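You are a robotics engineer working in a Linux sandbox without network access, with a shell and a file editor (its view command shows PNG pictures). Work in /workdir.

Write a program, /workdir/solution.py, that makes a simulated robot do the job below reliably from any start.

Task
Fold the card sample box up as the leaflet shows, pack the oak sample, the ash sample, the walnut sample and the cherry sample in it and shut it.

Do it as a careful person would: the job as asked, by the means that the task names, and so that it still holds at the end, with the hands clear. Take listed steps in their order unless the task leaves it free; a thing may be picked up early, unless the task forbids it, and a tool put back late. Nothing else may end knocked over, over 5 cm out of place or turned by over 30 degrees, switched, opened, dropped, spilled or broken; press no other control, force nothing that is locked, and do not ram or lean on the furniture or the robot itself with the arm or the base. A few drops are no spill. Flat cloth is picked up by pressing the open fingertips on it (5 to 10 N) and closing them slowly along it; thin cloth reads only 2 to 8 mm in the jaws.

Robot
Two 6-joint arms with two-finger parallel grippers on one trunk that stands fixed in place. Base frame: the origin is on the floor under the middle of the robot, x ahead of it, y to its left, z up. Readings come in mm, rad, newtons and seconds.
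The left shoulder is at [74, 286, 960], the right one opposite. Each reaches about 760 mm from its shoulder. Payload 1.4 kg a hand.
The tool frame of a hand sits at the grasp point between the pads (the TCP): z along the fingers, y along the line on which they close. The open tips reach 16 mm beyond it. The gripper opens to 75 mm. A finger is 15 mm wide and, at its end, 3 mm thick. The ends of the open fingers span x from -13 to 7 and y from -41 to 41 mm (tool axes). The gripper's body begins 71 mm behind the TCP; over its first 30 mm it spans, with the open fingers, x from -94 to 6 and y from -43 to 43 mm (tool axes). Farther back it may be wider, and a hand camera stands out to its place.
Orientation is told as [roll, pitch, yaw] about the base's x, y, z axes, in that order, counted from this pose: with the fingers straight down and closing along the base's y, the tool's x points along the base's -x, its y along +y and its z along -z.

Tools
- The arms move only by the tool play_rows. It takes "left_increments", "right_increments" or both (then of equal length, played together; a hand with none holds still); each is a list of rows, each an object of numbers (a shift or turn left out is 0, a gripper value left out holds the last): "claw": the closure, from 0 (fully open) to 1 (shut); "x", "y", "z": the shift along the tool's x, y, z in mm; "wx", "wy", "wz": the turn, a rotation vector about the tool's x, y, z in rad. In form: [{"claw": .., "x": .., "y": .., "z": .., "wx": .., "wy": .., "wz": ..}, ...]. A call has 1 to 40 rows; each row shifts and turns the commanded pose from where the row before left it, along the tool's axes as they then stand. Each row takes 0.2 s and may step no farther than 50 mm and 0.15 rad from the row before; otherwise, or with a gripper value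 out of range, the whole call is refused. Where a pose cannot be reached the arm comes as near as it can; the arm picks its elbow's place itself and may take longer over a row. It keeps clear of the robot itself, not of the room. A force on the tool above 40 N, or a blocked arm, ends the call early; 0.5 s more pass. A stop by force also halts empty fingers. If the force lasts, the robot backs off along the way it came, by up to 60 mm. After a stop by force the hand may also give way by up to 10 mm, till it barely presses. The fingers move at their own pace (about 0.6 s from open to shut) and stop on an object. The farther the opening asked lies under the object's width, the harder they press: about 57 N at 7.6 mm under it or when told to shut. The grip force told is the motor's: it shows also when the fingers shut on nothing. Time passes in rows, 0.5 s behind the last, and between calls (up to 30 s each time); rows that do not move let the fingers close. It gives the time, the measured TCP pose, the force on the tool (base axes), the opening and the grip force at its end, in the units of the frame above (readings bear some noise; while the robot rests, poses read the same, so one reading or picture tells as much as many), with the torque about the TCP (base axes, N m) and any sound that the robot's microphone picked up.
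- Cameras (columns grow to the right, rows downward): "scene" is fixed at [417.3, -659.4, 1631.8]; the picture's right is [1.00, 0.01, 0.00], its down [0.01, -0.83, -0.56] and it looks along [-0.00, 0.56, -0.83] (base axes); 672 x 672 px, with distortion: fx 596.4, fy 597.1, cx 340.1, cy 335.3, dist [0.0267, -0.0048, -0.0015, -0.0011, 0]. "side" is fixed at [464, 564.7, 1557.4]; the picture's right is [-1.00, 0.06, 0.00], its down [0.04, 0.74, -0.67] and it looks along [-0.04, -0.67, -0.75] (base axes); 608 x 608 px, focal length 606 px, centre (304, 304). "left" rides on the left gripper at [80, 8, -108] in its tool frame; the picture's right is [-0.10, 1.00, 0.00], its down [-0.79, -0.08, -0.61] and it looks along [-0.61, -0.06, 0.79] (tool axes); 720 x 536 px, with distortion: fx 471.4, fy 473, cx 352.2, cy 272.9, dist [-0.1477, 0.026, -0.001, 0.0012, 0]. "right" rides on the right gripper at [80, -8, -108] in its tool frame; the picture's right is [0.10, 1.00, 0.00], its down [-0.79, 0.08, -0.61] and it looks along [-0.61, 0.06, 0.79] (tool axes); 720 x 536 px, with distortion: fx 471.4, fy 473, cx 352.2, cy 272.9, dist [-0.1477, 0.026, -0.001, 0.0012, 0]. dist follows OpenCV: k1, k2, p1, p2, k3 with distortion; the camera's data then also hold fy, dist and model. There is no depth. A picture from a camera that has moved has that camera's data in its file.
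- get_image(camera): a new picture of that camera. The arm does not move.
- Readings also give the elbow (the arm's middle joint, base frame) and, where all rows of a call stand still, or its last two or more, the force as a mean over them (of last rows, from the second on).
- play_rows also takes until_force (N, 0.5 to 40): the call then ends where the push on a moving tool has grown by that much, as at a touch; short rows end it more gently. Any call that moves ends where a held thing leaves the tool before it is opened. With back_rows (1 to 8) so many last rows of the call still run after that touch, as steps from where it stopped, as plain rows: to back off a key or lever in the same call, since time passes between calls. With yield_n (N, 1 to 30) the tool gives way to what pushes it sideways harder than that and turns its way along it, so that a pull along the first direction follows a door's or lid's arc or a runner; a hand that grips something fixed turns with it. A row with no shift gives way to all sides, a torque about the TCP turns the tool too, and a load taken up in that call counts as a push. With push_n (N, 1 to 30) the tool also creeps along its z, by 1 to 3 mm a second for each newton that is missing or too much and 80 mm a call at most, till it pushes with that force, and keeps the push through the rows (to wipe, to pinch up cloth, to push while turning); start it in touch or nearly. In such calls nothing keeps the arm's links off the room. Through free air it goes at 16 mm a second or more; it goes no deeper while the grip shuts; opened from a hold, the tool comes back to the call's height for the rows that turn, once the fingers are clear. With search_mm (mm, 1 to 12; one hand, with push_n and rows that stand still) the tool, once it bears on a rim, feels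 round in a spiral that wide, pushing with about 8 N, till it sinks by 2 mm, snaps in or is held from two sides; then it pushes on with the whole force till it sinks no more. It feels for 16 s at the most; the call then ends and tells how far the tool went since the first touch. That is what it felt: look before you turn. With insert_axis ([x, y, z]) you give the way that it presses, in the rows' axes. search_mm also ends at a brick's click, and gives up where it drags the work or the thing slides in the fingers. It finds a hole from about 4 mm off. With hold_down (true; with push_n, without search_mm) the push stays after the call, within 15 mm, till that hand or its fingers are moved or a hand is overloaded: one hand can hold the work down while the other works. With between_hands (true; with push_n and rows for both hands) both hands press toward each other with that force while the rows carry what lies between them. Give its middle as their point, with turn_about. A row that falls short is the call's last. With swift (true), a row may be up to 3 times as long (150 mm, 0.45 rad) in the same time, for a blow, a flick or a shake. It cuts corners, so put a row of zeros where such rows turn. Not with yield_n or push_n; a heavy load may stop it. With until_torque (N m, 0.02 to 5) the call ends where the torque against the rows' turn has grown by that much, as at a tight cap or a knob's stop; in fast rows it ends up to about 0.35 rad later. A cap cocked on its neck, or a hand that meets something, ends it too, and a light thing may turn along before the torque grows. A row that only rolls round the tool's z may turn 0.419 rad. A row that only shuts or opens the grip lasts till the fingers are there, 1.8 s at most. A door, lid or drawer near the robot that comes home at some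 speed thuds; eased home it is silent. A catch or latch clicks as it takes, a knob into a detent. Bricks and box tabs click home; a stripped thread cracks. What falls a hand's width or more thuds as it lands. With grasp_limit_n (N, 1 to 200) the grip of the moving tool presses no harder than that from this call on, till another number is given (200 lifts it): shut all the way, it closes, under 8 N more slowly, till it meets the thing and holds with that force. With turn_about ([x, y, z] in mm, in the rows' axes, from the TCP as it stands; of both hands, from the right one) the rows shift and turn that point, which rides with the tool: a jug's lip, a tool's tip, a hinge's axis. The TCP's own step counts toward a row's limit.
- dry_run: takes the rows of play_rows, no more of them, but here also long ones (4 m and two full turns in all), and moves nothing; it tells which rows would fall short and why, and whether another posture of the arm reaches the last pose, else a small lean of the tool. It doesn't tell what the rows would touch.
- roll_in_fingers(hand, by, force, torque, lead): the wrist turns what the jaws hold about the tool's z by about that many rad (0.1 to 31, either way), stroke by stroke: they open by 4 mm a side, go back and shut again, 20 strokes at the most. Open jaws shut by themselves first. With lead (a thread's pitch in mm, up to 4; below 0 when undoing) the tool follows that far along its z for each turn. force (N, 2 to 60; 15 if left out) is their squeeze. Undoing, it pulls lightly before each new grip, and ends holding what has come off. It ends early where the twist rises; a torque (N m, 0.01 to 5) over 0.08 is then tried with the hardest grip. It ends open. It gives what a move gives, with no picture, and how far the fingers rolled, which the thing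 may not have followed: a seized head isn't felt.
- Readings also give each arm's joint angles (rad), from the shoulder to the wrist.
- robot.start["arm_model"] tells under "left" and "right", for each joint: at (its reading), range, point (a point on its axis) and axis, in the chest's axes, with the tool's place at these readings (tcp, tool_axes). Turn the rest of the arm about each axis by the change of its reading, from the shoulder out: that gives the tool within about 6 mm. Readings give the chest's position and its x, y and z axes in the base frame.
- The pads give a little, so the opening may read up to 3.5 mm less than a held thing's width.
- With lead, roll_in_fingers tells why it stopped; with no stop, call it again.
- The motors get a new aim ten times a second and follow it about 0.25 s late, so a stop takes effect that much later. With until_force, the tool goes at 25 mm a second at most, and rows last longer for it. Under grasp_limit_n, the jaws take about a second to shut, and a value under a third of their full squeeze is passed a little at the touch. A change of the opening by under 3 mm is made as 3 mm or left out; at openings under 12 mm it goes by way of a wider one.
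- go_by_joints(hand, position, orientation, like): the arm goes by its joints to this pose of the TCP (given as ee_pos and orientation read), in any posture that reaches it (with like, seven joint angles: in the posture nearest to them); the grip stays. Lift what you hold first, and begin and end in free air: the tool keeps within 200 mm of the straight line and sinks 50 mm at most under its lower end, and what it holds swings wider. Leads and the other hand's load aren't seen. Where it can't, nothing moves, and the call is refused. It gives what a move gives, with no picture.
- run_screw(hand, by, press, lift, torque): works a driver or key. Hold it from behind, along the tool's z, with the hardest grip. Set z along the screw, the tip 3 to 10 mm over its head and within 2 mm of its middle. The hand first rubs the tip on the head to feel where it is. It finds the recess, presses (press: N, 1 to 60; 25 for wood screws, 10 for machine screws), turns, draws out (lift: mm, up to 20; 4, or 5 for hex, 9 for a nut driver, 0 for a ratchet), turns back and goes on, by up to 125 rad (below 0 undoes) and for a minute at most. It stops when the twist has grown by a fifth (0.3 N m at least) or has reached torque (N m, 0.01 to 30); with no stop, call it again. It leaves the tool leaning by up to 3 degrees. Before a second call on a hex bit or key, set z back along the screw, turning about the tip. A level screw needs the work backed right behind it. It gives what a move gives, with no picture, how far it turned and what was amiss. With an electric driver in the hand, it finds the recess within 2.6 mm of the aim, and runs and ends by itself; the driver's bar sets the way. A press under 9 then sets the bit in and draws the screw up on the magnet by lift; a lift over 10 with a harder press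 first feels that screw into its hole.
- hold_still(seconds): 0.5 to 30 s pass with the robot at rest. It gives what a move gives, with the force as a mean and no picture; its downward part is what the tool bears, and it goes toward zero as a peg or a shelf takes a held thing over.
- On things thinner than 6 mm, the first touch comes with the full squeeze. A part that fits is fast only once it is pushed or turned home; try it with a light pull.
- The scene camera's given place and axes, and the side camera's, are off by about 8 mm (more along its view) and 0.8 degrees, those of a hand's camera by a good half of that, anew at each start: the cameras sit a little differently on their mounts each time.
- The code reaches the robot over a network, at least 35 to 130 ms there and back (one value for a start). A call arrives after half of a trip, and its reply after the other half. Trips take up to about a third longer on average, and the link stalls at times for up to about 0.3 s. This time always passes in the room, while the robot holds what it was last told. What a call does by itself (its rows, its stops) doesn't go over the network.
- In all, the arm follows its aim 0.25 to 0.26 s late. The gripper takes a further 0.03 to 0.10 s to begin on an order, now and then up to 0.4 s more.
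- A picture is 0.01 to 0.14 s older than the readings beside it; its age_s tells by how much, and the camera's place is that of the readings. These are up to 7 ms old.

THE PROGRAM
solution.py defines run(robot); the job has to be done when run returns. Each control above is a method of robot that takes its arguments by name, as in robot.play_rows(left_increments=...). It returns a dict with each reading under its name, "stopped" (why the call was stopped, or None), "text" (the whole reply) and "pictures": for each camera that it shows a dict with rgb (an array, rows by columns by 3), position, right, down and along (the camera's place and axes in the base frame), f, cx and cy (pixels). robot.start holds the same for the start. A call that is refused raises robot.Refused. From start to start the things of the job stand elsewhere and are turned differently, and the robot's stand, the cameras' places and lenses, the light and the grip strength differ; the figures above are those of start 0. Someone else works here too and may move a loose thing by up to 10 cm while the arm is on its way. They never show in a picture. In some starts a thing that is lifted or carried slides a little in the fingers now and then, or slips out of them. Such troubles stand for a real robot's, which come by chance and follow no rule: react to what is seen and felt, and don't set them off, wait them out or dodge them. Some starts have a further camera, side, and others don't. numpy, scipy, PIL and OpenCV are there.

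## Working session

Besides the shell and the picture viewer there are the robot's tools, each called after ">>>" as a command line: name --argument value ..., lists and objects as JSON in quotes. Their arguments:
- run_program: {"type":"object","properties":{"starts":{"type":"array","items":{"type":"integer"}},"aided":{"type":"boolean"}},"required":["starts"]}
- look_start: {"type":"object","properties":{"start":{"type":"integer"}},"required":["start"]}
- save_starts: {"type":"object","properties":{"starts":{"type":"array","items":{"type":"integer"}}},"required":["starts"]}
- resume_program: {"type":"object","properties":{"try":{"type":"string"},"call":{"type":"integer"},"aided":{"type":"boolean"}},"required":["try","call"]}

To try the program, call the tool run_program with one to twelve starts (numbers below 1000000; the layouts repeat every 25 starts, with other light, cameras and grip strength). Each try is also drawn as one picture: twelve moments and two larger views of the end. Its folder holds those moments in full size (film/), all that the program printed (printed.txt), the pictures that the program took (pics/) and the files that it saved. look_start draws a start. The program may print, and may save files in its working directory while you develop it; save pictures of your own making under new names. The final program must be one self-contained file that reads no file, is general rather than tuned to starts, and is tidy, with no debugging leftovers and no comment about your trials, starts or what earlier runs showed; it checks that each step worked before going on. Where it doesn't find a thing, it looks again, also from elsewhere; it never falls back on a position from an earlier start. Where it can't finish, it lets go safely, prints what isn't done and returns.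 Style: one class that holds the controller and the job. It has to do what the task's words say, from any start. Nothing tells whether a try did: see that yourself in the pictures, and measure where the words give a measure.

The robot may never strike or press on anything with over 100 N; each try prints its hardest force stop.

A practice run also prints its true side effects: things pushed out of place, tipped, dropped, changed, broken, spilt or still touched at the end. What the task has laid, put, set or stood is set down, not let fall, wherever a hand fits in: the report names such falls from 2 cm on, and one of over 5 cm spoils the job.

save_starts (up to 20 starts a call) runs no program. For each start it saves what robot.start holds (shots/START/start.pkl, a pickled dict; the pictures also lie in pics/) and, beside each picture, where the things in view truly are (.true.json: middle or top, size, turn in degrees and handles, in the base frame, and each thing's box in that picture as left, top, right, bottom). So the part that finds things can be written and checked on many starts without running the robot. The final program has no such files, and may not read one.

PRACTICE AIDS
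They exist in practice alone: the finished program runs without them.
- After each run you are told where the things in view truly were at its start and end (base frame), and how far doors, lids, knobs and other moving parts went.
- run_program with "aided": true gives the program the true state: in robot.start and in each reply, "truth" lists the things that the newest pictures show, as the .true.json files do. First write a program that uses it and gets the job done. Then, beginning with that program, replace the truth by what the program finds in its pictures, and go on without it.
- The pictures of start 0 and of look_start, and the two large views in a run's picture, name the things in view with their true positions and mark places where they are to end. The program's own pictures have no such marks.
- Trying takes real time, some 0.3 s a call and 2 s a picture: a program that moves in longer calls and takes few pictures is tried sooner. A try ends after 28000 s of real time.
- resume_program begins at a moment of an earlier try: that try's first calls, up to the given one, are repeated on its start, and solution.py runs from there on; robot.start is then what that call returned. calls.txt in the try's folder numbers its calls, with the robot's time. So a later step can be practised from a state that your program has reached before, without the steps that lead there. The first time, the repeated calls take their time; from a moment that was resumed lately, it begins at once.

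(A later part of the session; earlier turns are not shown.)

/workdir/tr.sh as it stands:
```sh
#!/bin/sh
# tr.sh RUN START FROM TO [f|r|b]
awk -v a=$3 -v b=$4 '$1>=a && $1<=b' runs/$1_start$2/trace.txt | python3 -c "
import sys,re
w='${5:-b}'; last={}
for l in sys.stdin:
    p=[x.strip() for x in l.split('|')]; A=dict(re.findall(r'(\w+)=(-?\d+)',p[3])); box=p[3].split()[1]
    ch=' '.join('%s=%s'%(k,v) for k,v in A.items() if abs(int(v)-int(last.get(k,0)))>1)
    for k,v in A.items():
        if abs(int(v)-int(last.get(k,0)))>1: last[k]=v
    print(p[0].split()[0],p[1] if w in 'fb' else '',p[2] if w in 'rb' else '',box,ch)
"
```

```bash
cd /workdir; cat wrap.py
```

```text
"""dev wrapper round final.BoxPacker: truth logging/override, trace, checkpoints"""
import os,re,pickle,shutil,time,traceback,copy
os.environ['OMP_NUM_THREADS']=os.environ['OPENBLAS_NUM_THREADS']='1'
import numpy as np,cv2
cv2.setNumThreads(1)
import final
from final import *
np.set_printoptions(precision=1,suppress=True,linewidth=200)
SHORT={n:''.join(w[0] for w in n.split()) for n in HINGES}; SHORT.update({'far side':'fs','flap':'flap','lid':'lid','far wing':'Fw','near wing':'Nw'})
I=lambda v:str(np.round(v).astype(int).tolist()).replace(' ','')
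def tname(n,mirror):
    far,near=('right','left')[::mirror]
    return {'flap':'lid flap'}.get(n,n.replace('wing','lid wing').replace('far',far).replace('near',near))
class Proxy:
    def __init__(s,robot): s.r=robot; s.start=robot.start; s.Refused=robot.Refused; s.T={}; s.seen=set(); s.calls=0; s.dev=None; s.note(robot.start)
    def note(s,r):
        for l in r.get('text','').split('\n'):
            if re.search('sound|click|hear|thud|micro',l): print('   SOUND',s.calls,l[:150],[k for k in r if 'hear' in k])
        if r.get('stopped') or any('reach' in k for k in r): print('   STOP',s.calls,r.get('stopped'),[(k,r[k]) for k in r if 'reach' in k],r.get('text','')[:200].replace('\n','/'))
        if 'truth' not in r: return
        s.seen=set()
        for t in r['truth']:
            n=t['name'].replace('card sample box','').strip(); o=s.T.get(n); s.T[n]=t; s.seen.add(n)
            if o and (n=='' or 'sample' in n) and s.dev and size(np.subtract(o['centre'],t['centre']))>20 and s.dev.act not in('slide','transfer'): print('   JUMP',n or 'box',I(o['centre']),I(t['centre']),'call',s.calls,s.dev.act)
    def __getattr__(s,name):
        def call(**kw):
            r=getattr(s.r,name)(**kw); s.calls+=1; s.note(r)
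            if s.dev and 'left_ee_pos' in r: s.dev.reading=r; s.dev.trace()
            if name=='get_image': r['pictures'][kw['camera']]['call']=s.calls
            return r
        return call
class Dev(BoxPacker):
    vision=False; adopt=False; fake=False; stop=None; act=''
    def __init__(s,robot,ck=None):
        p=Proxy(robot); s.G=np.eye(4); s.count=0; s.skip=0; s.depth=0; s.looks=0; s.t0=time.time()
        if ck:
            o=pickle.load(open(ck,'rb')); p.T,p.calls=o.pop('T'),o.pop('calls'); p.start=dict(robot.start,pictures=o.pop('cams')); s.__dict__.update(o); s.skip=s.count+(4 if int(ck.split('runs/')[1][:3])<=68 else 0); s.count=0; s.t0=time.time()
            s.robot=p; s.troubles=(RuntimeError,robot.Refused); print('resumed at call',p.calls)
            if 'left_ee_pos' in robot.start and not s.fake and not s.adopt: assert np.allclose(robot.start['left_ee_pos'],s.reading['left_ee_pos'],atol=3),'wrong checkpoint'
        else: super().__init__(p)
        p.dev=s
        if not s.fake: shutil.copy('/workdir/final.py','final_used.py')
    def true_place(s):
        T=s.robot.T; b=T['']; a=np.radians(b['yaw']); c=complex(*b['centre'][:2]); seen=s.robot.seen
        pv={'left side':(-91.6,0),'right side':(91.6,0),'front wall':(0,-76.6),'back wall':(0,76.6)}; flat=lambda n:n in seen and abs(T[n]['now'])<3
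        if flat('back wall'): pv['lid']=(0,124.5)
        if flat('back wall') and flat('lid'): pv['lid flap']=(0,267.6)
        if flat('front wall'): pv['wall top']=(0,-124.5)
        A=np.array([complex(*p) for n,p in pv.items() if n in seen]+[0]); Z=np.array([complex(*T[n]['pivot'][:2]) for n in pv if n in seen]+[c])
        if len(A)>=4: a=np.angle(((Z-Z.mean())*np.conj(A-A.mean())).sum()); c=Z.mean()-A.mean()*np.exp(1j*a)
        return s.mine(np.array([c.real,c.imag,np.degrees(a)+90]))
    def mine(s,p): return np.r_[carry(s.G,[p[0],p[1],0])[:2],wrap(p[2]+np.degrees(np.arctan2(s.G[1,0],s.G[0,0])))]
    def true_angles(s): return {n:float(s.robot.T.get(tname(n,s.mirror),{}).get('now',0)) for n in HINGES}
    def true_sample(s,w): t=s.robot.T[w+' sample']; return s.mine([*t['centre'][:2],t['yaw']-90])
    def ang(s,A,seen=False): return ' '.join('%s=%.0f'%(SHORT[n],a) for n,a in A.items() if abs(a)>1.5 and (not seen or tname(n,s.mirror) in s.robot.seen))
    def trace(s):
        if s.fake or '' not in s.robot.T or not all(hasattr(a,'way') for a in s.arms.values()): return
        B=s.box_frame(); o=[]
        for h in(s.front,s.rear):
            a=s.arms[h]; w=a.way; T=s.true_pose(h); q=s.read_joints(h); J=s.jacobian(h,q,w.at)[1][:3]/1000
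            F=np.linalg.lstsq(J.T/(STIFFNESS*FRICTION)[:,None],(a.sent_joints-q)/FRICTION,rcond=None)[0]; R=B[:3,:3].T
            o.append('p%s e%s F%s w%s g%.0f/%.0f'%(I(carry(invert(B),carry(w.pose,w.at))),I(R@(carry(T,w.at)-carry(w.pose,w.at))),I(R@F),I(R@(w.force+a.extra)),s.read_gap(h),s.reading[h+'_grasp_force']))
        p=s.true_place()
        with open('trace.txt','a') as f: print(s.robot.calls,s.act,'|',' | '.join(o),'| box',I(np.r_[carry(invert(B),[*p[:2],0])[:2],wrap(p[2]-s.place[2])]),s.robot.T[''].get('tilt') or '',s.ang(s.true_angles(),True),file=f)
    def survey(s):
        if s.skip: return
        super().survey()
        print('edge %d home %s'%(s.table_edge,I(s.home)))
        s.count=0; s.save('survey')
    def find_samples(s,woods):
        if s.count+1<=s.skip and not s.depth: return
        super().find_samples(woods)
        if '' in s.robot.T: print('samples err',[I(np.r_[(p-s.true_sample(w))[:2],wrap((p-s.true_sample(w))[2])]) for w,p in s.samples.items() if w in woods and w+' sample' in s.robot.T])
    def sight_blank(s,*a):
        if a[0]==6: return super().sight_blank(*a)
        s.count+=1
        if s.count<=s.skip: return
        s.act='sight'; super().sight_blank(*a); s.save('sighted')
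    def calibrate_fixed_cameras(s):
        n=s.robot.calls; super().calibrate_fixed_cameras(); print('edge trusted',s.trusted,s.robot.calls-n)
    def calibrate(s):
        super().calibrate(); o=''
        if '' in s.robot.T: s.G=np.eye(4); p=s.true_place(); s.G=s.box_frame()@invert(s.box_frame(p)); o='place err %s'%(s.place-p)
        for h in HANDS:
            E=np.array([difference(x.view.pose,s.camera_pose(x.view)) for x in s.sightings if x.view.camera==h]); o+=' | %s n%d res %s cam %s'%(h[0],len(E),np.median(abs(E[:,:3]),0),s.arms[h].error[12:15])
        print('calib',o)
        pickle.dump([(s.light(x.view),x.doubt,x.seen,x.round,x.place) for x in s.sightings],open('sightings.pkl','wb'))
    @staticmethod
    def light(v): return SimpleNamespace(**{k:x for k,x in vars(v).items() if k not in('colour','card','brown','lens')},lens={k:x for k,x in v.lens.items() if k!='rgb'})
    def track(s,views,hinges):
        if '' not in s.robot.T:
            s.looks+=1; pr=(s.place.copy(),dict(s.angles)); r=super().track(views,hinges); A=s.angles
            pickle.dump(dict(views=[s.light(v) for v in views],colour=s.table_colour,prior=pr,true=(s.place,dict(A)),hinges=hinges,mirror=s.mirror,doing=s.doing,act=s.act,home=s.home,packed=set(s.packed)),open('look_%02d.pkl'%s.looks,'wb'))
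            print('%d %s> %s %s | %.2f'%(s.robot.calls,s.act,I(np.r_[(s.place-s.home)[:2],wrap(s.place[2]-s.home[2])]),' '.join('%s=%.0f'%(SHORT[n],a) for n,a in A.items() if abs(a-pr[1][n])>3),r)); return r
        place,A=s.true_place(),s.true_angles(); s.looks+=1
        pickle.dump(dict(views=[s.light(v) for v in views],colour=s.table_colour,prior=(s.place.copy(),dict(s.angles)),true=(place,A),hinges=hinges,mirror=s.mirror,doing=s.doing,act=s.act,home=s.home,packed=set(s.packed)),open('look_%02d.pkl'%s.looks,'wb'))
        ch={n:a for n,a in A.items() if abs(a-s.told.get(n,0))>2.5} if hasattr(s,'told') else A; s.told=A
        o='%d %s> %s %s'%(s.robot.calls,s.act,I(np.r_[(place-s.home)[:2],wrap(place[2]-s.home[2])]),' '.join('%s=%.0f'%(SHORT[n],a) for n,a in ch.items() if abs(a)>1.5 or hasattr(s,'first')))
        s.first=1
        if s.vision:
            r=super().track(views,hinges); e=np.r_[(s.place-place)[:2],wrap(s.place[2]-place[2])]
            o+=' |%s%s %s'%(' SHARE %.2f'%r if r<.84 else '',' ERR %s'%e if size(e[:2])>2.5 or abs(e[2])>.9 else '',' '.join('%s%+.0f'%(SHORT[n],s.angles[n]-a) for n,a in A.items() if abs(s.angles[n]-a)>5))
        else: s.place,s.angles,r=place,A,1
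        print(o); return r
    def still_there(s,h,w,*a):
        sp=s.spot; got=[]; s.spot=lambda *b:(got.append(sp(*b)),got[-1])[1]; e=s.samples[w].copy()
        try: r=super().still_there(h,w,*a)
        finally: del s.spot
        if not s.fake and got[0][1] is not None and w+' sample' in s.robot.T: d=got[0][1]-s.true_sample(w); print('  S',s.robot.calls,w,'%.2f'%got[0][0],'err',I(np.r_[d[:2],wrap(d[2])]),'moved',I((got[0][1]-e)[:2]),r)
        return r
    def label_area(s,view,u,v):
        r=super().label_area(view,u,v)
        if not s.fake and '' in s.robot.T:
            B=invert(s.box_frame()); P=[carry(B,[*s.true_sample(w)[:2],TABLE])[:2] for w in WOODS if w+' sample' in s.robot.T]
            print('  L',s.robot.calls,' '.join('%s%s%.2f'%('*' if b==v else '','full' if any(size(p-(u,b))<22 for p in P) else 'empty',super(Dev,s).label_area(view,u,b)) for b,_ in SLOTS),'| other u',' '.join('%s%.2f'%('full' if any(size(p-(-u,b))<22 for p in P) else 'empty',super(Dev,s).label_area(view,-u,b)) for b,_ in SLOTS))
        return r
    def step(s,doing,*a,**k):
        if s.depth: return super().step(doing,*a,**k)
        s.count+=1
        if s.count<=s.skip: return
        if s.stop and s.stop in doing: raise KeyboardInterrupt
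        s.depth=1; n=s.robot.calls
        try: super().step(doing,*a,**k)
        finally: s.depth=0
        if s.robot.calls>n: s.save(doing)
    def save(s,doing):
        if s.fake: return
        o={k:v for k,v in s.__dict__.items() if k not in('robot','troubles')}; o['reading']={k:v for k,v in s.reading.items() if k!='pictures'}
        o['sightings']=[SimpleNamespace(**dict(vars(x),view=s.light(x.view))) for x in s.sightings]
        if doing=='survey': o['count']=1e-9
        pickle.dump(dict(o,T=s.robot.T,calls=s.robot.calls,cams=dict.fromkeys(s.robot.start['pictures'])),open('ck_%04d.pkl'%s.robot.calls,'wb'))
        with open('steps.txt','a') as f: print(s.robot.calls,doing,'%.0fs'%(time.time()-s.t0),file=f)
    def back_off(s):
        print('   back_off at call',s.robot.calls,s.act); super().back_off()
def _tag(name):
    def f(s,*a,**k):
        s.act=name; return getattr(super(Dev,s),name)(*a,**k)
    setattr(Dev,name,f)
for n in 'slide pinch fold_side fold_ear right_side raise_front push_front lock_front fold_wing fold_flap break_back raise_back lay_lid shut transfer hover peer'.split(): _tag(n)
def go(robot,cks=None,cls=None,**kw):
    st=int(re.search(r'start(\d+)',os.getcwd()).group(1)) if 'start' in os.getcwd() else -1; ck=(cks or {}).get(st)
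    for k,v in kw.items(): setattr(Dev,k,v)
    import sys; out=sys.stdout; sys.stdout=open('log.txt','w',buffering=1)
    Dev.st=st; s=(cls or Dev)(robot,ck and '/workdir/runs/%03d_start%d/ck_%04d.pkl'%(ck[0],st,ck[1]))
    try: s.finish()
    except KeyboardInterrupt: print('stop')
    except Exception: print(traceback.format_exc()[-1200:])
    print('calls',s.robot.calls,'real %.0f s cpu %.0f s'%(time.time()-s.t0,time.process_time())); sys.stdout=out; print(s.doing)
```

```bash
cd /workdir && ./tr.sh 092 623 1036 1060 f; ls runs/092_start623 | head -30; ls runs/092_start623/pics | wc -l; ls runs/092_start623/pics | tail -20; grep -n "FLAPS\b" -A8 src/1_*.py | head -40; cat exp.py | head -80
```

```text
1036 p[37,173,3] e[0,0,0] F[1,2,-24] w[0,0,-21] g0/42  [0,-1,0] iw=91 bw=6 flap=29 fs=89 fbe=89 Fw=101 ns=89 nbe=80 Nw=17
1037 p[37,173,3] e[0,2,1] F[-2,1,-22] w[-2,0,-21] g0/42  [0,-1,0] 
1038 p[37,173,3] e[0,2,1] F[-5,-1,-18] w[-5,0,-21] g0/43  [0,-1,0] 
1039 p[37,173,3] e[1,2,1] F[-5,-1,-18] w[-5,0,-21] g0/43  [0,-1,0] 
1040 p[37,173,3] e[1,2,1] F[-5,-1,-18] w[-5,0,-21] g0/42  [0,-1,0] Nw=20
1041 p[37,173,3] e[0,2,1] F[-5,-1,-18] w[-5,0,-21] g0/43  [0,-1,0] Nw=33
1042 p[37,173,3] e[0,2,1] F[-5,-1,-18] w[-4,0,-21] g0/42  [0,-1,0] Nw=41
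1043 p[37,173,3] e[0,2,1] F[-4,-1,-19] w[-4,0,-21] g0/42  [0,-1,0] Nw=45
1044 p[37,173,3] e[0,1,1] F[-3,0,-20] w[-3,0,-21] g0/42  [0,-1,0] Nw=48
1045 p[37,173,3] e[0,1,0] F[-3,0,-20] w[-3,0,-21] g0/42  [0,-1,0] Nw=51
1046 p[37,173,3] e[0,2,1] F[-3,0,-20] w[-3,0,-21] g0/42  [0,-1,0] Nw=60
1047 p[37,173,3] e[0,2,1] F[-3,0,-20] w[-3,0,-21] g0/42  [0,-1,0] Nw=83
1048 p[37,173,3] e[0,2,1] F[-3,0,-20] w[-3,0,-21] g0/42  [0,-1,0] 
1049 p[37,173,3] e[0,1,1] F[-3,0,-20] w[-3,0,-21] g0/42  [0,-1,0] Nw=85
1050 p[37,173,3] e[0,1,0] F[-3,-1,-19] w[-3,0,-21] g0/42  [0,-1,0] 
1051 p[37,173,3] e[0,1,0] F[-3,-1,-19] w[-3,0,-21] g0/42  [0,-1,0] Nw=87
1052 p[37,173,3] e[0,1,0] F[-2,0,-20] w[-2,0,-21] g0/42  [0,-1,0] 
1053 p[37,173,3] e[0,1,1] F[-2,0,-19] w[-2,0,-21] g0/42  [0,-1,0] 
1054 p[37,173,3] e[0,1,1] F[-1,0,-20] w[-2,0,-21] g0/43  [0,-1,0] 
1055 p[37,173,3] e[0,0,0] F[-1,0,-20] w[-1,0,-21] g0/43  [0,-1,0] 
1056 p[37,173,3] e[1,0,0] F[0,0,-20] w[-1,0,-21] g0/42  [0,-1,0] Nw=89
1057 p[37,173,3] e[0,0,0] F[0,0,-20] w[-1,0,-21] g0/43  [0,-1,0] 
1058 p[37,173,3] e[1,0,0] F[0,0,-20] w[-1,0,-21] g0/42  [0,-1,0] 
1059 p[37,173,3] e[1,0,0] F[0,0,-20] w[-1,0,-21] g0/43  [0,-1,0] 
1060 p[37,173,3] e[0,0,1] F[0,0,-20] w[-1,0,-21] g0/43  [0,-1,0] Nw=51
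calls.txt
ck_0090.pkl
ck_0125.pkl
ck_0194.pkl
ck_0244.pkl
ck_0274.pkl
ck_0296.pkl
ck_0344.pkl
ck_0388.pkl
ck_0429.pkl
ck_0491.pkl
ck_0532.pkl
ck_0571.pkl
ck_0604.pkl
ck_0667.pkl
ck_0694.pkl
ck_0721.pkl
ck_0764.pkl
ck_0824.pkl
ck_0844.pkl
ck_0965.pkl
ck_0981.pkl
ck_1025.pkl
film
film.png
final_used.py
log.txt
look_01.pkl
look_02.pkl
look_03.pkl
440
913_scene.json
913_scene.png
914_side.json
914_side.png
933_left.json
933_left.png
934_right.json
934_right.png
935_scene.json
935_scene.png
936_side.json
936_side.png
970_left.json
970_left.png
971_right.json
971_right.png
972_scene.json
972_scene.png
973_side.json
973_side.png
73:FLAPS = {'far side': Flap((91.6, -20), U, 47.8, V), 'near side': Flap((-91.6, -26), -U, 47.8, -V),
74-         'far wing': Flap((87, 211), U, 40, V), 'near wing': Flap((-87, 211), -U, 40, V),
75-         'inner wall': Flap((0, -131.4), -V, 46, -U), 'flap': Flap((0, 267.6), V, 40.7, -U)}
76-ROLL = ['front wall', 'wall top', 'inner wall']
77-BACK = ['back wall', 'lid']
78-LOCKED = {**dict.fromkeys(ROLL, 89.5), 'far side': 89, 'near side': 89, 'far front ear': 90, 'near front ear': 90}
79-
80-# How the fingers lean at each ear, and how much farther they are turned at first, so that their
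81-# sloping edge does not bear down on the ear and tip its side in.
from wrap import *


class Look(Dev):
    def finish(s):
        for hand in HANDS: s.resync(hand)
        s.place=np.array([0.,0,0]); 
        for lo in LOOKOUTS+[(170,500,200),(130,560,230)]:
            ok=[s.reaches(h,s.lookout(h,*lo)) for h in HANDS]
            try: vs=s.look_out(lo)
            except Exception as e: print(lo,ok,'EXC',str(e)[:100]); s.back_off(); continue
            r=[s.locate([v],np.array([450,0]),(200,360),range(0,360,6)) for v in vs]
            print(lo,ok,[(v.camera,I(p),round(float(sc),2)) for v,(p,sc) in zip(vs,r)],[I(s.reading[h+'_elbow']) for h in HANDS])
        s.look_out(LOOKOUTS[0])


class OneCam(Dev):
    def __init__(s,robot,ck=None):
        super().__init__(robot,ck)
        if s.st in (216,205): s.fixed_cameras.pop('side',None)


class Redo(Dev):
    def __init__(s,robot,ck=None):
        super().__init__(robot,ck)
        if ck and '/076_' in ck: s.skip-=1


class Nudge(Dev):
    """force a slide with the lid laid down again"""
    def lay_lid(s,a):
        super().lay_lid(a)
        if s.st%4==1 and not a: s.home=s.home+(0,-20*s.mirror,0); s.tight=1
    def fold_flap(s,top):
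        super().fold_flap(top)
        if s.st%4==2 and top==110: s.tight=1
    tight=0
    def bring_home(s,tolerance=(12,30,6),flap=None):
        if s.tight: s.tight=0; s.slide(0); s.look()
        super().bring_home(tolerance,flap)


class Adopt(Dev):
    """go on in a resumed unaided try from another run's checkpoint"""
    adopt=True; twist=None; guess={}
    def finish(s):
        if s.twist is not None: final.EAR_TWISTS['near back ear']=s.twist
        for h in HANDS: s.resync(h); s.arms[h].way=s.arms[h].way._replace(gap=75)
        s.angles.update(s.guess); s.look(); s.look(['near back ear'])
        super().finish()


class Upright(Adopt):
    guess={'near side':66,'near back ear':3}
    def turn_ear_in(s,sign,end,attempt):
        if s.angles[SIDES[sign]+' side']<68 and end=='back': s.set_upright(sign)
        super().turn_ear_in(sign,end,attempt)
```

```bash
cd /workdir && cat src/1_*.py
```

```text
"""Fold the card sample box, pack the four wood samples in it and shut it.

The flat blank is the yardstick: both arms and all cameras are calibrated against its outline.
It is then slid to a place that both hands reach, and a hinged model of it is fitted to new
pictures after every fold.  Folds are planned in the box frame: origin under the middle of the
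base, u across and away from the robot, v toward the lid, z up.  Lengths are mm, forces N, and
fold and lean angles degrees.
"""
import re
from collections import namedtuple
from contextlib import suppress
from itertools import product
from types import SimpleNamespace

import cv2
import numpy as np
from scipy.ndimage import gaussian_filter1d, map_coordinates, uniform_filter1d
from scipy.optimize import least_squares, lsq_linear
from scipy.spatial import ConvexHull
from scipy.spatial.transform import Rotation

U, V, UP = np.eye(3)
ZERO = np.zeros(3)
HANDS = ('left', 'right')
TABLE = 740.0
GENTLY, SLOWLY = 3.5, 10

# The arms: moving joints, their stiffness (N m/rad) and friction (rad), and points of the hand.
JOINTS = [0, 1, 3, 4, 5, 6]
STIFFNESS = np.array([80, 80, 80, 10, 10, 10.0])
FRICTION = np.array([5, 15, 8, 11, 11, 10]) * 1e-3
NEUTRAL = np.array([0, 0.7, 1.5, 0.8, 1.57, 0])
FINGERS_DOWN = np.diag([-1.0, 1, -1])
TIP = np.array([0, 0, 16.0])
PALM = np.array([-94, 0, -71.0])
CAMERA = np.array([89, 0, -120.0])
WRIST = np.array([-44, 0, -167.0])
CHEST = np.array([0, 0, 960.0])
TRUNK_PLATE = (140, 830)

# An arm's errors: joint offsets, sag per N m, shift and turn of its camera and of its base.
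ERROR_MEAN = np.r_[np.zeros(6), 0, 0.001, 0.001, 0.012, 0.0155, 0.0015, np.zeros(10), -0.014, 0]
ERROR_SPREAD = np.r_[[0.04] * 6, [0.001] * 3, [0.003] * 3, [4] * 3, [0.01] * 3, [15] * 3, [0.007] * 3]

CARD = 3.0
SAMPLE = np.array([58.0, 44.0, 17.0])
# The samples' label (middle, length, width), and log colours against the table (yellow, warmth, light).
LABEL = (14, 17, 37)
LABEL_COLOUR = (0.12, -0.27, 0.74)
WOODS = {'oak': (0.2, 0.23, 0.44), 'cherry': (-0.18, 0.48, -0.1),
         'ash': (0.19, -0.09, 0.76), 'walnut': (-0.06, 0.12, -0.29)}
# How much each counts from afar, and from close by, where the hand casts its shadow.
COLOUR_WEIGHTS = np.float32([2, 1.2, 1])
CLOSE_WEIGHTS = np.float32([4, 2.5, 0.3])
SIDES = {1: 'far', -1: 'near'}

# Where the left hand looks over the table from (x, y, heading of its camera side); the right one mirrors it.
LOOKOUTS = [(300, 420, 180), (330, 230, 150), (300, 540, 200), (170, 500, 200)]

# Stances in the box frame (u, v, z, lean along u, lean along v, heading of the camera side),
# first for the hand at the front of the box, then for the hand at its lid.
WATCH = [(-15, -175, 180, 0, 0.18, 270), (-15, 295, 180, 0, -0.12, 90)]
SIGHTS = [
    [(60, -130, 50, -0.2, 0.3, 270), (-30, -150, 50, 0.4, -0.3, 210), (-50, -20, 70, -0.4, 0.5, 180),
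     (10, 30, 100, 0.4, -0.3, 210), (-80, -40, 50, 0.4, 0.3, 90), (-110, -180, 100, 0.4, 0.3, 270),
     (-20, -200, 50, -0.3, 0.5, 210), (-80, 30, 100, -0.3, -0.3, 120), (10, -170, 70, -0.4, 0.4, 270)],
    [(60, 190, 50, -0.1, -0.5, 120), (-30, 280, 50, 0.3, 0.3, 150), (10, 60, 70, -0.3, -0.2, 240),
     (-90, 150, 50, 0.4, -0.5, 210), (-40, 310, 50, -0.4, -0.3, 180), (20, 280, 100, 0.4, -0.5, 90),
     (-70, 60, 100, 0.4, 0.3, 120), (70, 280, 50, -0.4, -0.5, 120), (-60, 310, 70, -0.2, 0.3, 90)]]

# The edges that get folded: a point of the hinge, the way to the edge and its length, the camera side.
Flap = namedtuple('Flap', 'hinge outward length side')
FLAPS = {'far side': Flap((91.6, -20), U, 47.8, V), 'near side': Flap((-91.6, -26), -U, 47.8, -V),
         'far wing': Flap((87, 211), U, 40, V), 'near wing': Flap((-87, 211), -U, 40, V),
         'inner wall': Flap((0, -131.4), -V, 46, -U), 'flap': Flap((0, 267.6), V, 40.7, -U)}
ROLL = ['front wall', 'wall top', 'inner wall']
BACK = ['back wall', 'lid']
LOCKED = {**dict.fromkeys(ROLL, 89.5), 'far side': 89, 'near side': 89, 'far front ear': 90, 'near front ear': 90}

# How the fingers lean at each ear, and how much farther they are turned at first, so that their
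# sloping edge does not bear down on the ear and tip its side in.
EAR_LEANS = {'far back ear': (0.1, -0.13, 213), 'near back ear': (0, -0.27, 207),
             'far front ear': (0.05, 0.05, 150), 'near front ear': (0, 0.05, 125)}
EAR_TWISTS = {'near back ear': 25}

# Points to slide the box by, the best first, again for the front hand and for the other.
PINS = [[('inner wall', u, -152) for u in (0, 60, -60)] + [('base', u, -40) for u in (0, 30, -30)],
        [('flap', u, 285) for u in (0, 55, -55)] + [('lid', u, v) for v in (240, 195, 150) for u in (0, 40, -40)]]

# Where along v each hand sets its two samples down, and how far its fingers lean for it.
SLOTS = [(-23, 8), (30, 21)]

Panel = namedtuple('Panel', 'parent pivot axis outline')
Way = namedtuple('Way', 'pose gap force at free', defaults=(None, ZERO, TIP, ()))
Way.__doc__ = """A true pose of the TCP, the jaw opening, and the force to apply at the tool point `at`.
Along the directions in `free` the force counts and the place does not."""


def blank_panels():
    """The panels of the blank, parents first, each with its hinge and its outline when flat."""
    def across(half):
        return half + [(-u, v) for u, v in reversed(half)]

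    panels = {'base': Panel(None, (0, 0), U, across([(91.6, -76.6), (91.6, 76.6)]))}
    for name, parent, hinge, half in [
            ('front wall', 'base', -76.6, [(91.5, -124.5), (91.5, -76.6)]),
            ('wall top', 'front wall', -124.5, [(88.6, -131.4), (88.6, -124.5)]),
            ('inner wall', 'wall top', -131.4, [(32, -177.4), (34, -180.3), (66, -180.3), (68, -177.4),
                                                (85.7, -177.4), (88.6, -131.4)]),
            ('back wall', 'base', 76.6, [(91.5, 76.6), (91.5, 124.5)]),
            ('lid', 'back wall', 124.5, [(87, 124.5), (87, 267.6)]),
            ('flap', 'lid', 267.6, [(82.5, 267.6), (70.3, 308.3)])]:
        panels[name] = Panel(parent, (0, hinge), np.sign(hinge) * U, across(half))
    for sign, side in SIDES.items():
        for name, parent, pivot, axis, outline in [
                ('side', 'base', (91.6 * sign, 0), -sign * V,
                 [(91.6, -73.2), (139.4, -73.2), (139.4, 73.2), (91.6, 73.2)]),
                ('front ear', side + ' side', (0, -73.2), -U,
                 [(94.8, -73.2), (94.8, -133.1), (128, -133.1), (137.6, -112.5), (137.6, -73.2)]),
                ('back ear', side + ' side', (0, 73.2), U,
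                 [(94.8, 73.2), (137.6, 73.2), (137.6, 108.5), (128.3, 129), (94.8, 129)]),
                ('wing', 'lid', (87 * sign, 0), -sign * V,
                 [(87, 130), (101, 135.6), (112, 148), (120, 161.5), (127, 176), (127, 246), (87, 262)])]:
            panels[f'{side} {name}'] = Panel(parent, pivot, axis, [(sign * u, v) for u, v in outline[::sign]])
    return panels


PANELS = blank_panels()
HINGES = list(PANELS)[1:]


def sin(degrees):
    return np.sin(np.radians(degrees))


def cos(degrees):
    return np.cos(np.radians(degrees))


def size(vector):
    return np.linalg.norm(vector, axis=-1)


def unit(vector):
    return np.asarray(vector) / (size(vector)[..., None] + 1e-12)


def heading(degrees):
    return np.array([cos(degrees), sin(degrees), 0])


def rotation(vector):
    return cv2.Rodrigues(np.asarray(vector, float))[0]


def turn_of(matrix):
    return Rotation.from_matrix(matrix).as_rotvec()


def frame(axes=np.eye(3), origin=ZERO):
    matrix = np.eye(4)
    matrix[:3, :3], matrix[:3, 3] = axes, origin
    return matrix


def frame_of(axes, origin):
    """The nearest rigid frame to three rounded axes."""
    left, _, right = np.linalg.svd(np.array(axes).T)
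    return frame(left @ right, origin)


def nudge(six):
    return frame(rotation(six[3:]), six[:3])


def stand_error(error):
    """The part of an arm's errors that shifts the whole arm and turns it about the chest."""
    return frame(origin=CHEST) @ nudge(error[18:]) @ frame(origin=-CHEST)


def difference(first, second):
    """Shift and turn from one frame to another, in the axes of the first."""
    change = invert(first) @ second
    return np.r_[change[:3, 3], turn_of(change[:3, :3])]


def invert(pose):
    return frame(pose[:3, :3].T, -pose[:3, :3].T @ pose[:3, 3])


def carry(pose, points):
    return np.asarray(points, float) @ pose[:3, :3].T + pose[:3, 3]


def hinge_turn(point, axis, angle):
    turn = rotation(axis * angle)
    return frame(turn, point - turn @ point)


def tool_pose(point, along, camera_side, at=TIP):
    """The pose with the tool point `at` on `point` and the fingers pointing `along`."""
    z = unit(along)
    x = unit(camera_side - z * (z @ camera_side))
    axes = np.c_[x, np.cross(z, x), z]
    return frame(axes, point - axes @ at)


def thickness(depth):
    """How thick a finger is at this distance from its tip."""
    return np.interp(depth, [0, 26, 50, 63], [2.4, 7, 16.5, 22])


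FINGER_EDGES = np.array([(x, y * thickness(depth), TIP[2] - depth) for depth in np.arange(0, 51, 2.5)
                         for x in (6.5, -5 - 0.93 * depth) for y in (1, -1)])


def panel_frames(angles):
    """Where the hinge angles put each panel, in the box frame."""
    frames = {'base': np.eye(4)}
    for name in HINGES:
        parent, pivot, axis, _ = PANELS[name]
        frames[name] = frames[parent] @ hinge_turn(np.r_[pivot, CARD / 2], axis, np.radians(angles.get(name, 0)))
    return frames


def riding_on(hinges):
    """The panels that swing with any of these hinges."""
    names = list(hinges)
    for name in HINGES:
        if PANELS[name].parent in names and name not in names:
            names.append(name)
    return names


def slab(outline):
    """A panel's corners, its bounding planes, and points along its rim with their outward normals."""
    outline = np.array(outline, float)
    corners = np.array([(u, v, z) for u, v in outline for z in (0, CARD)])
    points, normals = [], []
    for start, end in zip(outline, np.roll(outline, -1, 0)):
        length, along = size(end - start), unit(end - start)
        count = int(length / 5) if length > 8 else 0
        points += [np.r_[start + along * length * (i + 0.5) / count, 0] for i in range(count)]
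        normals += [(along[1], -along[0], 0)] * count
    planes = np.unique(ConvexHull(corners).equations.round(5), axis=0)
    return SimpleNamespace(corners=corners, planes=planes, points=np.array(points), normals=np.array(normals))


SLABS = {name: slab(panel.outline) for name, panel in PANELS.items()}


def blend(first, second, part):
    turn = rotation(part * turn_of(first.pose[:3, :3].T @ second.pose[:3, :3]))
    origin, force, at = (a + (b - a) * part for a, b in (
        (first.pose[:3, 3], second.pose[:3, 3]), (first.force, second.force), (first.at, second.at)))
    return Way(frame(first.pose[:3, :3] @ turn, origin), second.gap, force, at, second.free)


def raised(way, height=0):
    """The same way point higher up and without its force."""
    return Way(frame(origin=height * UP) @ way.pose, way.gap, at=way.at)


def tip_of(way):
    return carry(way.pose, TIP)


def at_least(way, level):
    """The same way point with its tip no lower than this level."""
    return raised(way, max(0, level - tip_of(way)[2]))


def wrap(degrees):
    return (degrees + 180) % 360 - 180


class BoxPacker:
    """The controller of both arms, the sight of the cameras, and the job itself."""

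    def __init__(self, robot):
        self.robot = robot
        self.troubles = (RuntimeError, ValueError, robot.Refused)
        self.reading = robot.start
        self.arms = {hand: self.read_arm(hand) for hand in HANDS}
        self.fixed_cameras = {name: np.eye(4) for name in robot.start['pictures'] if name not in HANDS}
        self.trusted = []
        self.table_colour, self.card_light = {}, {}
        self.sightings = []
        self.mirror = 1
        self.front, self.rear = HANDS
        self.place = self.home = self.bench = np.zeros(3)
        self.angles = dict.fromkeys(HINGES, 0.0)
        self.locked, self.clicks = {}, 0
        self.table_edge = 0.0
        self.holder = self.held = None
        self.way_back = {}
        self.samples = {}
        self.packed = set()
        self.doing = 'looking for the box'
```

```bash
cd /workdir && ls src && grep -n "def servo" -A48 src/2*.py && grep -n "def correct" -A26 src/2*.py && grep -n "def way\b" -A16 src/*.py
```

```text
1_head.py
2_arm.py
3_sight.py
3b_track.py
4_calib.py
5_spot.py
6_survey.py
7_samples.py
8_fold.py
9_job.py
209:    def servo(self, ways, step=6, settle=3, limit=10, blind=None):
210-        """Go through the way points in short calls, correcting all hands but `blind` after each."""
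211-        def advance(goals):
212-            self.send([self.aim(goals)], 10)
213-            return max(self.correct(hand, limit) for hand in goals if hand != blind)
214-
215-        for goals in self.path(ways, step, 0.06, 6):
216-            miss = advance(goals)
217-        for _ in range(settle):
218-            if miss > 1.5:
219-                miss = advance(goals)
220-
221-    def back_off(self):
222-        """After a stop: put a carried sample back, ease the jaws, draw the fingers out and lift both hands."""
223-        for hand in HANDS:
224-            self.resync(hand)
225-        for hand in sorted(HANDS, key=lambda hand: hand == self.holder):
226-            way_back = self.way_back.pop(hand, None)
227-            if way_back and self.read_gap(hand) > 30:
228-                self.travel(hand, raised(way_back, 30))
229-                self.servo({hand: way_back})
230-            way, gap = self.arms[hand].way, self.read_gap(hand)
231-            if tip_of(way)[2] < TABLE + 170:
232-                eased = way._replace(gap=min(75, gap + 14) if gap > 2 else 0)
233-                drawn = eased._replace(pose=way.pose @ frame(origin=-50 * UP))
234-                self.move({hand: [eased] * 3 + [drawn, raised(drawn, 50)]}, grasp_limit_n=200)
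235-        self.holder = None
48:    def corrected(self, hand, joints, torque, error):
49-        """Where the tool truly is at these joint readings, under these torques."""
50-        return stand_error(error) @ self.chain(hand, joints + error[:6] + error[6:12] * torque)[0]
51-
52-    def true_pose(self, hand):
53-        arm, joints = self.arms[hand], self.read_joints(hand)
54-        lag = arm.sent_joints - joints
55-        load = STIFFNESS * (lag - np.clip(lag, -FRICTION, FRICTION))
56-        return self.corrected(hand, joints, self.gravity(hand, joints) - 0.7 * load, arm.error)
57-
58-    def solve(self, hand, way, seed=NEUTRAL, slack=35):
59-        """Joint readings and torques for a way point.  At a joint's limit the tool leans instead."""
60-        arm = self.arms[hand]
61-        goal = invert(stand_error(arm.error)) @ way.pose
62-        low = arm.limits[0] + [0.1, 0.1, 0.45, 0.1, 0.15, 0.1] + arm.error[:6]
63-        high = arm.limits[1] - [0.1, 0.1, 0.1, 0.08, 0.15, 0.1] + arm.error[:6]
64-        joints, weights = np.clip(seed + arm.error[:6], low, high), np.array([1, 1, 1, 25, 25, 25])
65-        for stride in 0.25 * 0.94 ** np.arange(100):
66-            pose, jacobian = self.jacobian(hand, joints, way.at)
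67-            miss = np.r_[carry(goal, way.at) - carry(pose, way.at), turn_of(goal[:3, :3] @ pose[:3, :3].T)]
68-            step = lsq_linear(np.r_[jacobian * weights[:, None], 2 * np.eye(6)], np.r_[miss * weights, np.zeros(6)],
69-                              (low - joints, high - joints), method='bvls').x
70-            joints = joints + step / max(1, abs(step).max() / stride)
71-            if abs(step).max() < 1e-4:
72-                break
73-        if size(miss[:3]) > 2 or np.degrees(size(miss[3:])) > slack:
74-            raise RuntimeError(f'a pose is out of reach of the {hand} hand')
--
197:    def correct(self, hand, limit):
198-        """Add to the hand's force what it takes to bring its working point home; tell the miss."""
199-        arm = self.arms[hand]
200-        miss = carry(arm.way.pose, arm.way.at) - carry(self.true_pose(hand), arm.way.at)
201-        lever = self.jacobian(hand, self.read_joints(hand), arm.way.at)[1][:3] / 1000
202-        held = np.eye(3) - sum(np.outer(direction, direction) for direction in arm.way.free)
203-        lacking = np.linalg.solve(lever / STIFFNESS @ lever.T, held @ miss / 1000)
204-        arm.rubbing = np.clip(arm.rubbing + lever.T @ lacking / STIFFNESS / 0.007, -1, 1)
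205-        force = held @ (arm.extra + 0.6 * lacking)
206-        arm.extra = force / max(1, size(force) / limit)
207-        return size(held @ miss)
208-
209-    def servo(self, ways, step=6, settle=3, limit=10, blind=None):
210-        """Go through the way points in short calls, correcting all hands but `blind` after each."""
211-        def advance(goals):
212-            self.send([self.aim(goals)], 10)
213-            return max(self.correct(hand, limit) for hand in goals if hand != blind)
214-
215-        for goals in self.path(ways, step, 0.06, 6):
216-            miss = advance(goals)
217-        for _ in range(settle):
218-            if miss > 1.5:
219-                miss = advance(goals)
220-
221-    def back_off(self):
222-        """After a stop: put a carried sample back, ease the jaws, draw the fingers out and lift both hands."""
223-        for hand in HANDS:
src/6_survey.py:4:    def way(self, point, along=-UP, side=-U, gap=None, force=ZERO, pad=None, free=(), place=None):
src/6_survey.py-5-        """A way point from box coordinates.  With `pad`, the point is the end of the pad on that side."""
src/6_survey.py-6-        box, at = self.box_frame(place), TIP
src/6_survey.py-7-        axes = box[:3, :3]
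src/6_survey.py-8-        pose = tool_pose(carry(box, point), axes @ along, axes @ side, ZERO)
src/6_survey.py-9-        if pad is not None:
src/6_survey.py-10-            at = TIP + (np.clip(-100 * pose[2, 0], -5, 6.5), np.sign(pose[:3, 1] @ axes @ pad) * gap / 2, 0)
src/6_survey.py-11-        return Way(pose @ frame(origin=-at), gap, axes @ force, at, [axes @ direction for direction in free])
src/6_survey.py-12-
src/6_survey.py-13-    def stance(self, u, v, z, lean_u, lean_v, side, **more):
src/6_survey.py-14-        return self.way((u, v, z), (lean_u, lean_v, -1), heading(side), **more)
src/6_survey.py-15-
src/6_survey.py-16-    def shifted(self, way, along_v, height):
src/6_survey.py-17-        return raised(way._replace(pose=frame(origin=along_v * heading(self.place[2])) @ way.pose), height)
src/6_survey.py-18-
src/6_survey.py-19-    def corners(self, place=None):
src/6_survey.py-20-        panels = self.posed(self.place if place is None else place, self.angles)
```

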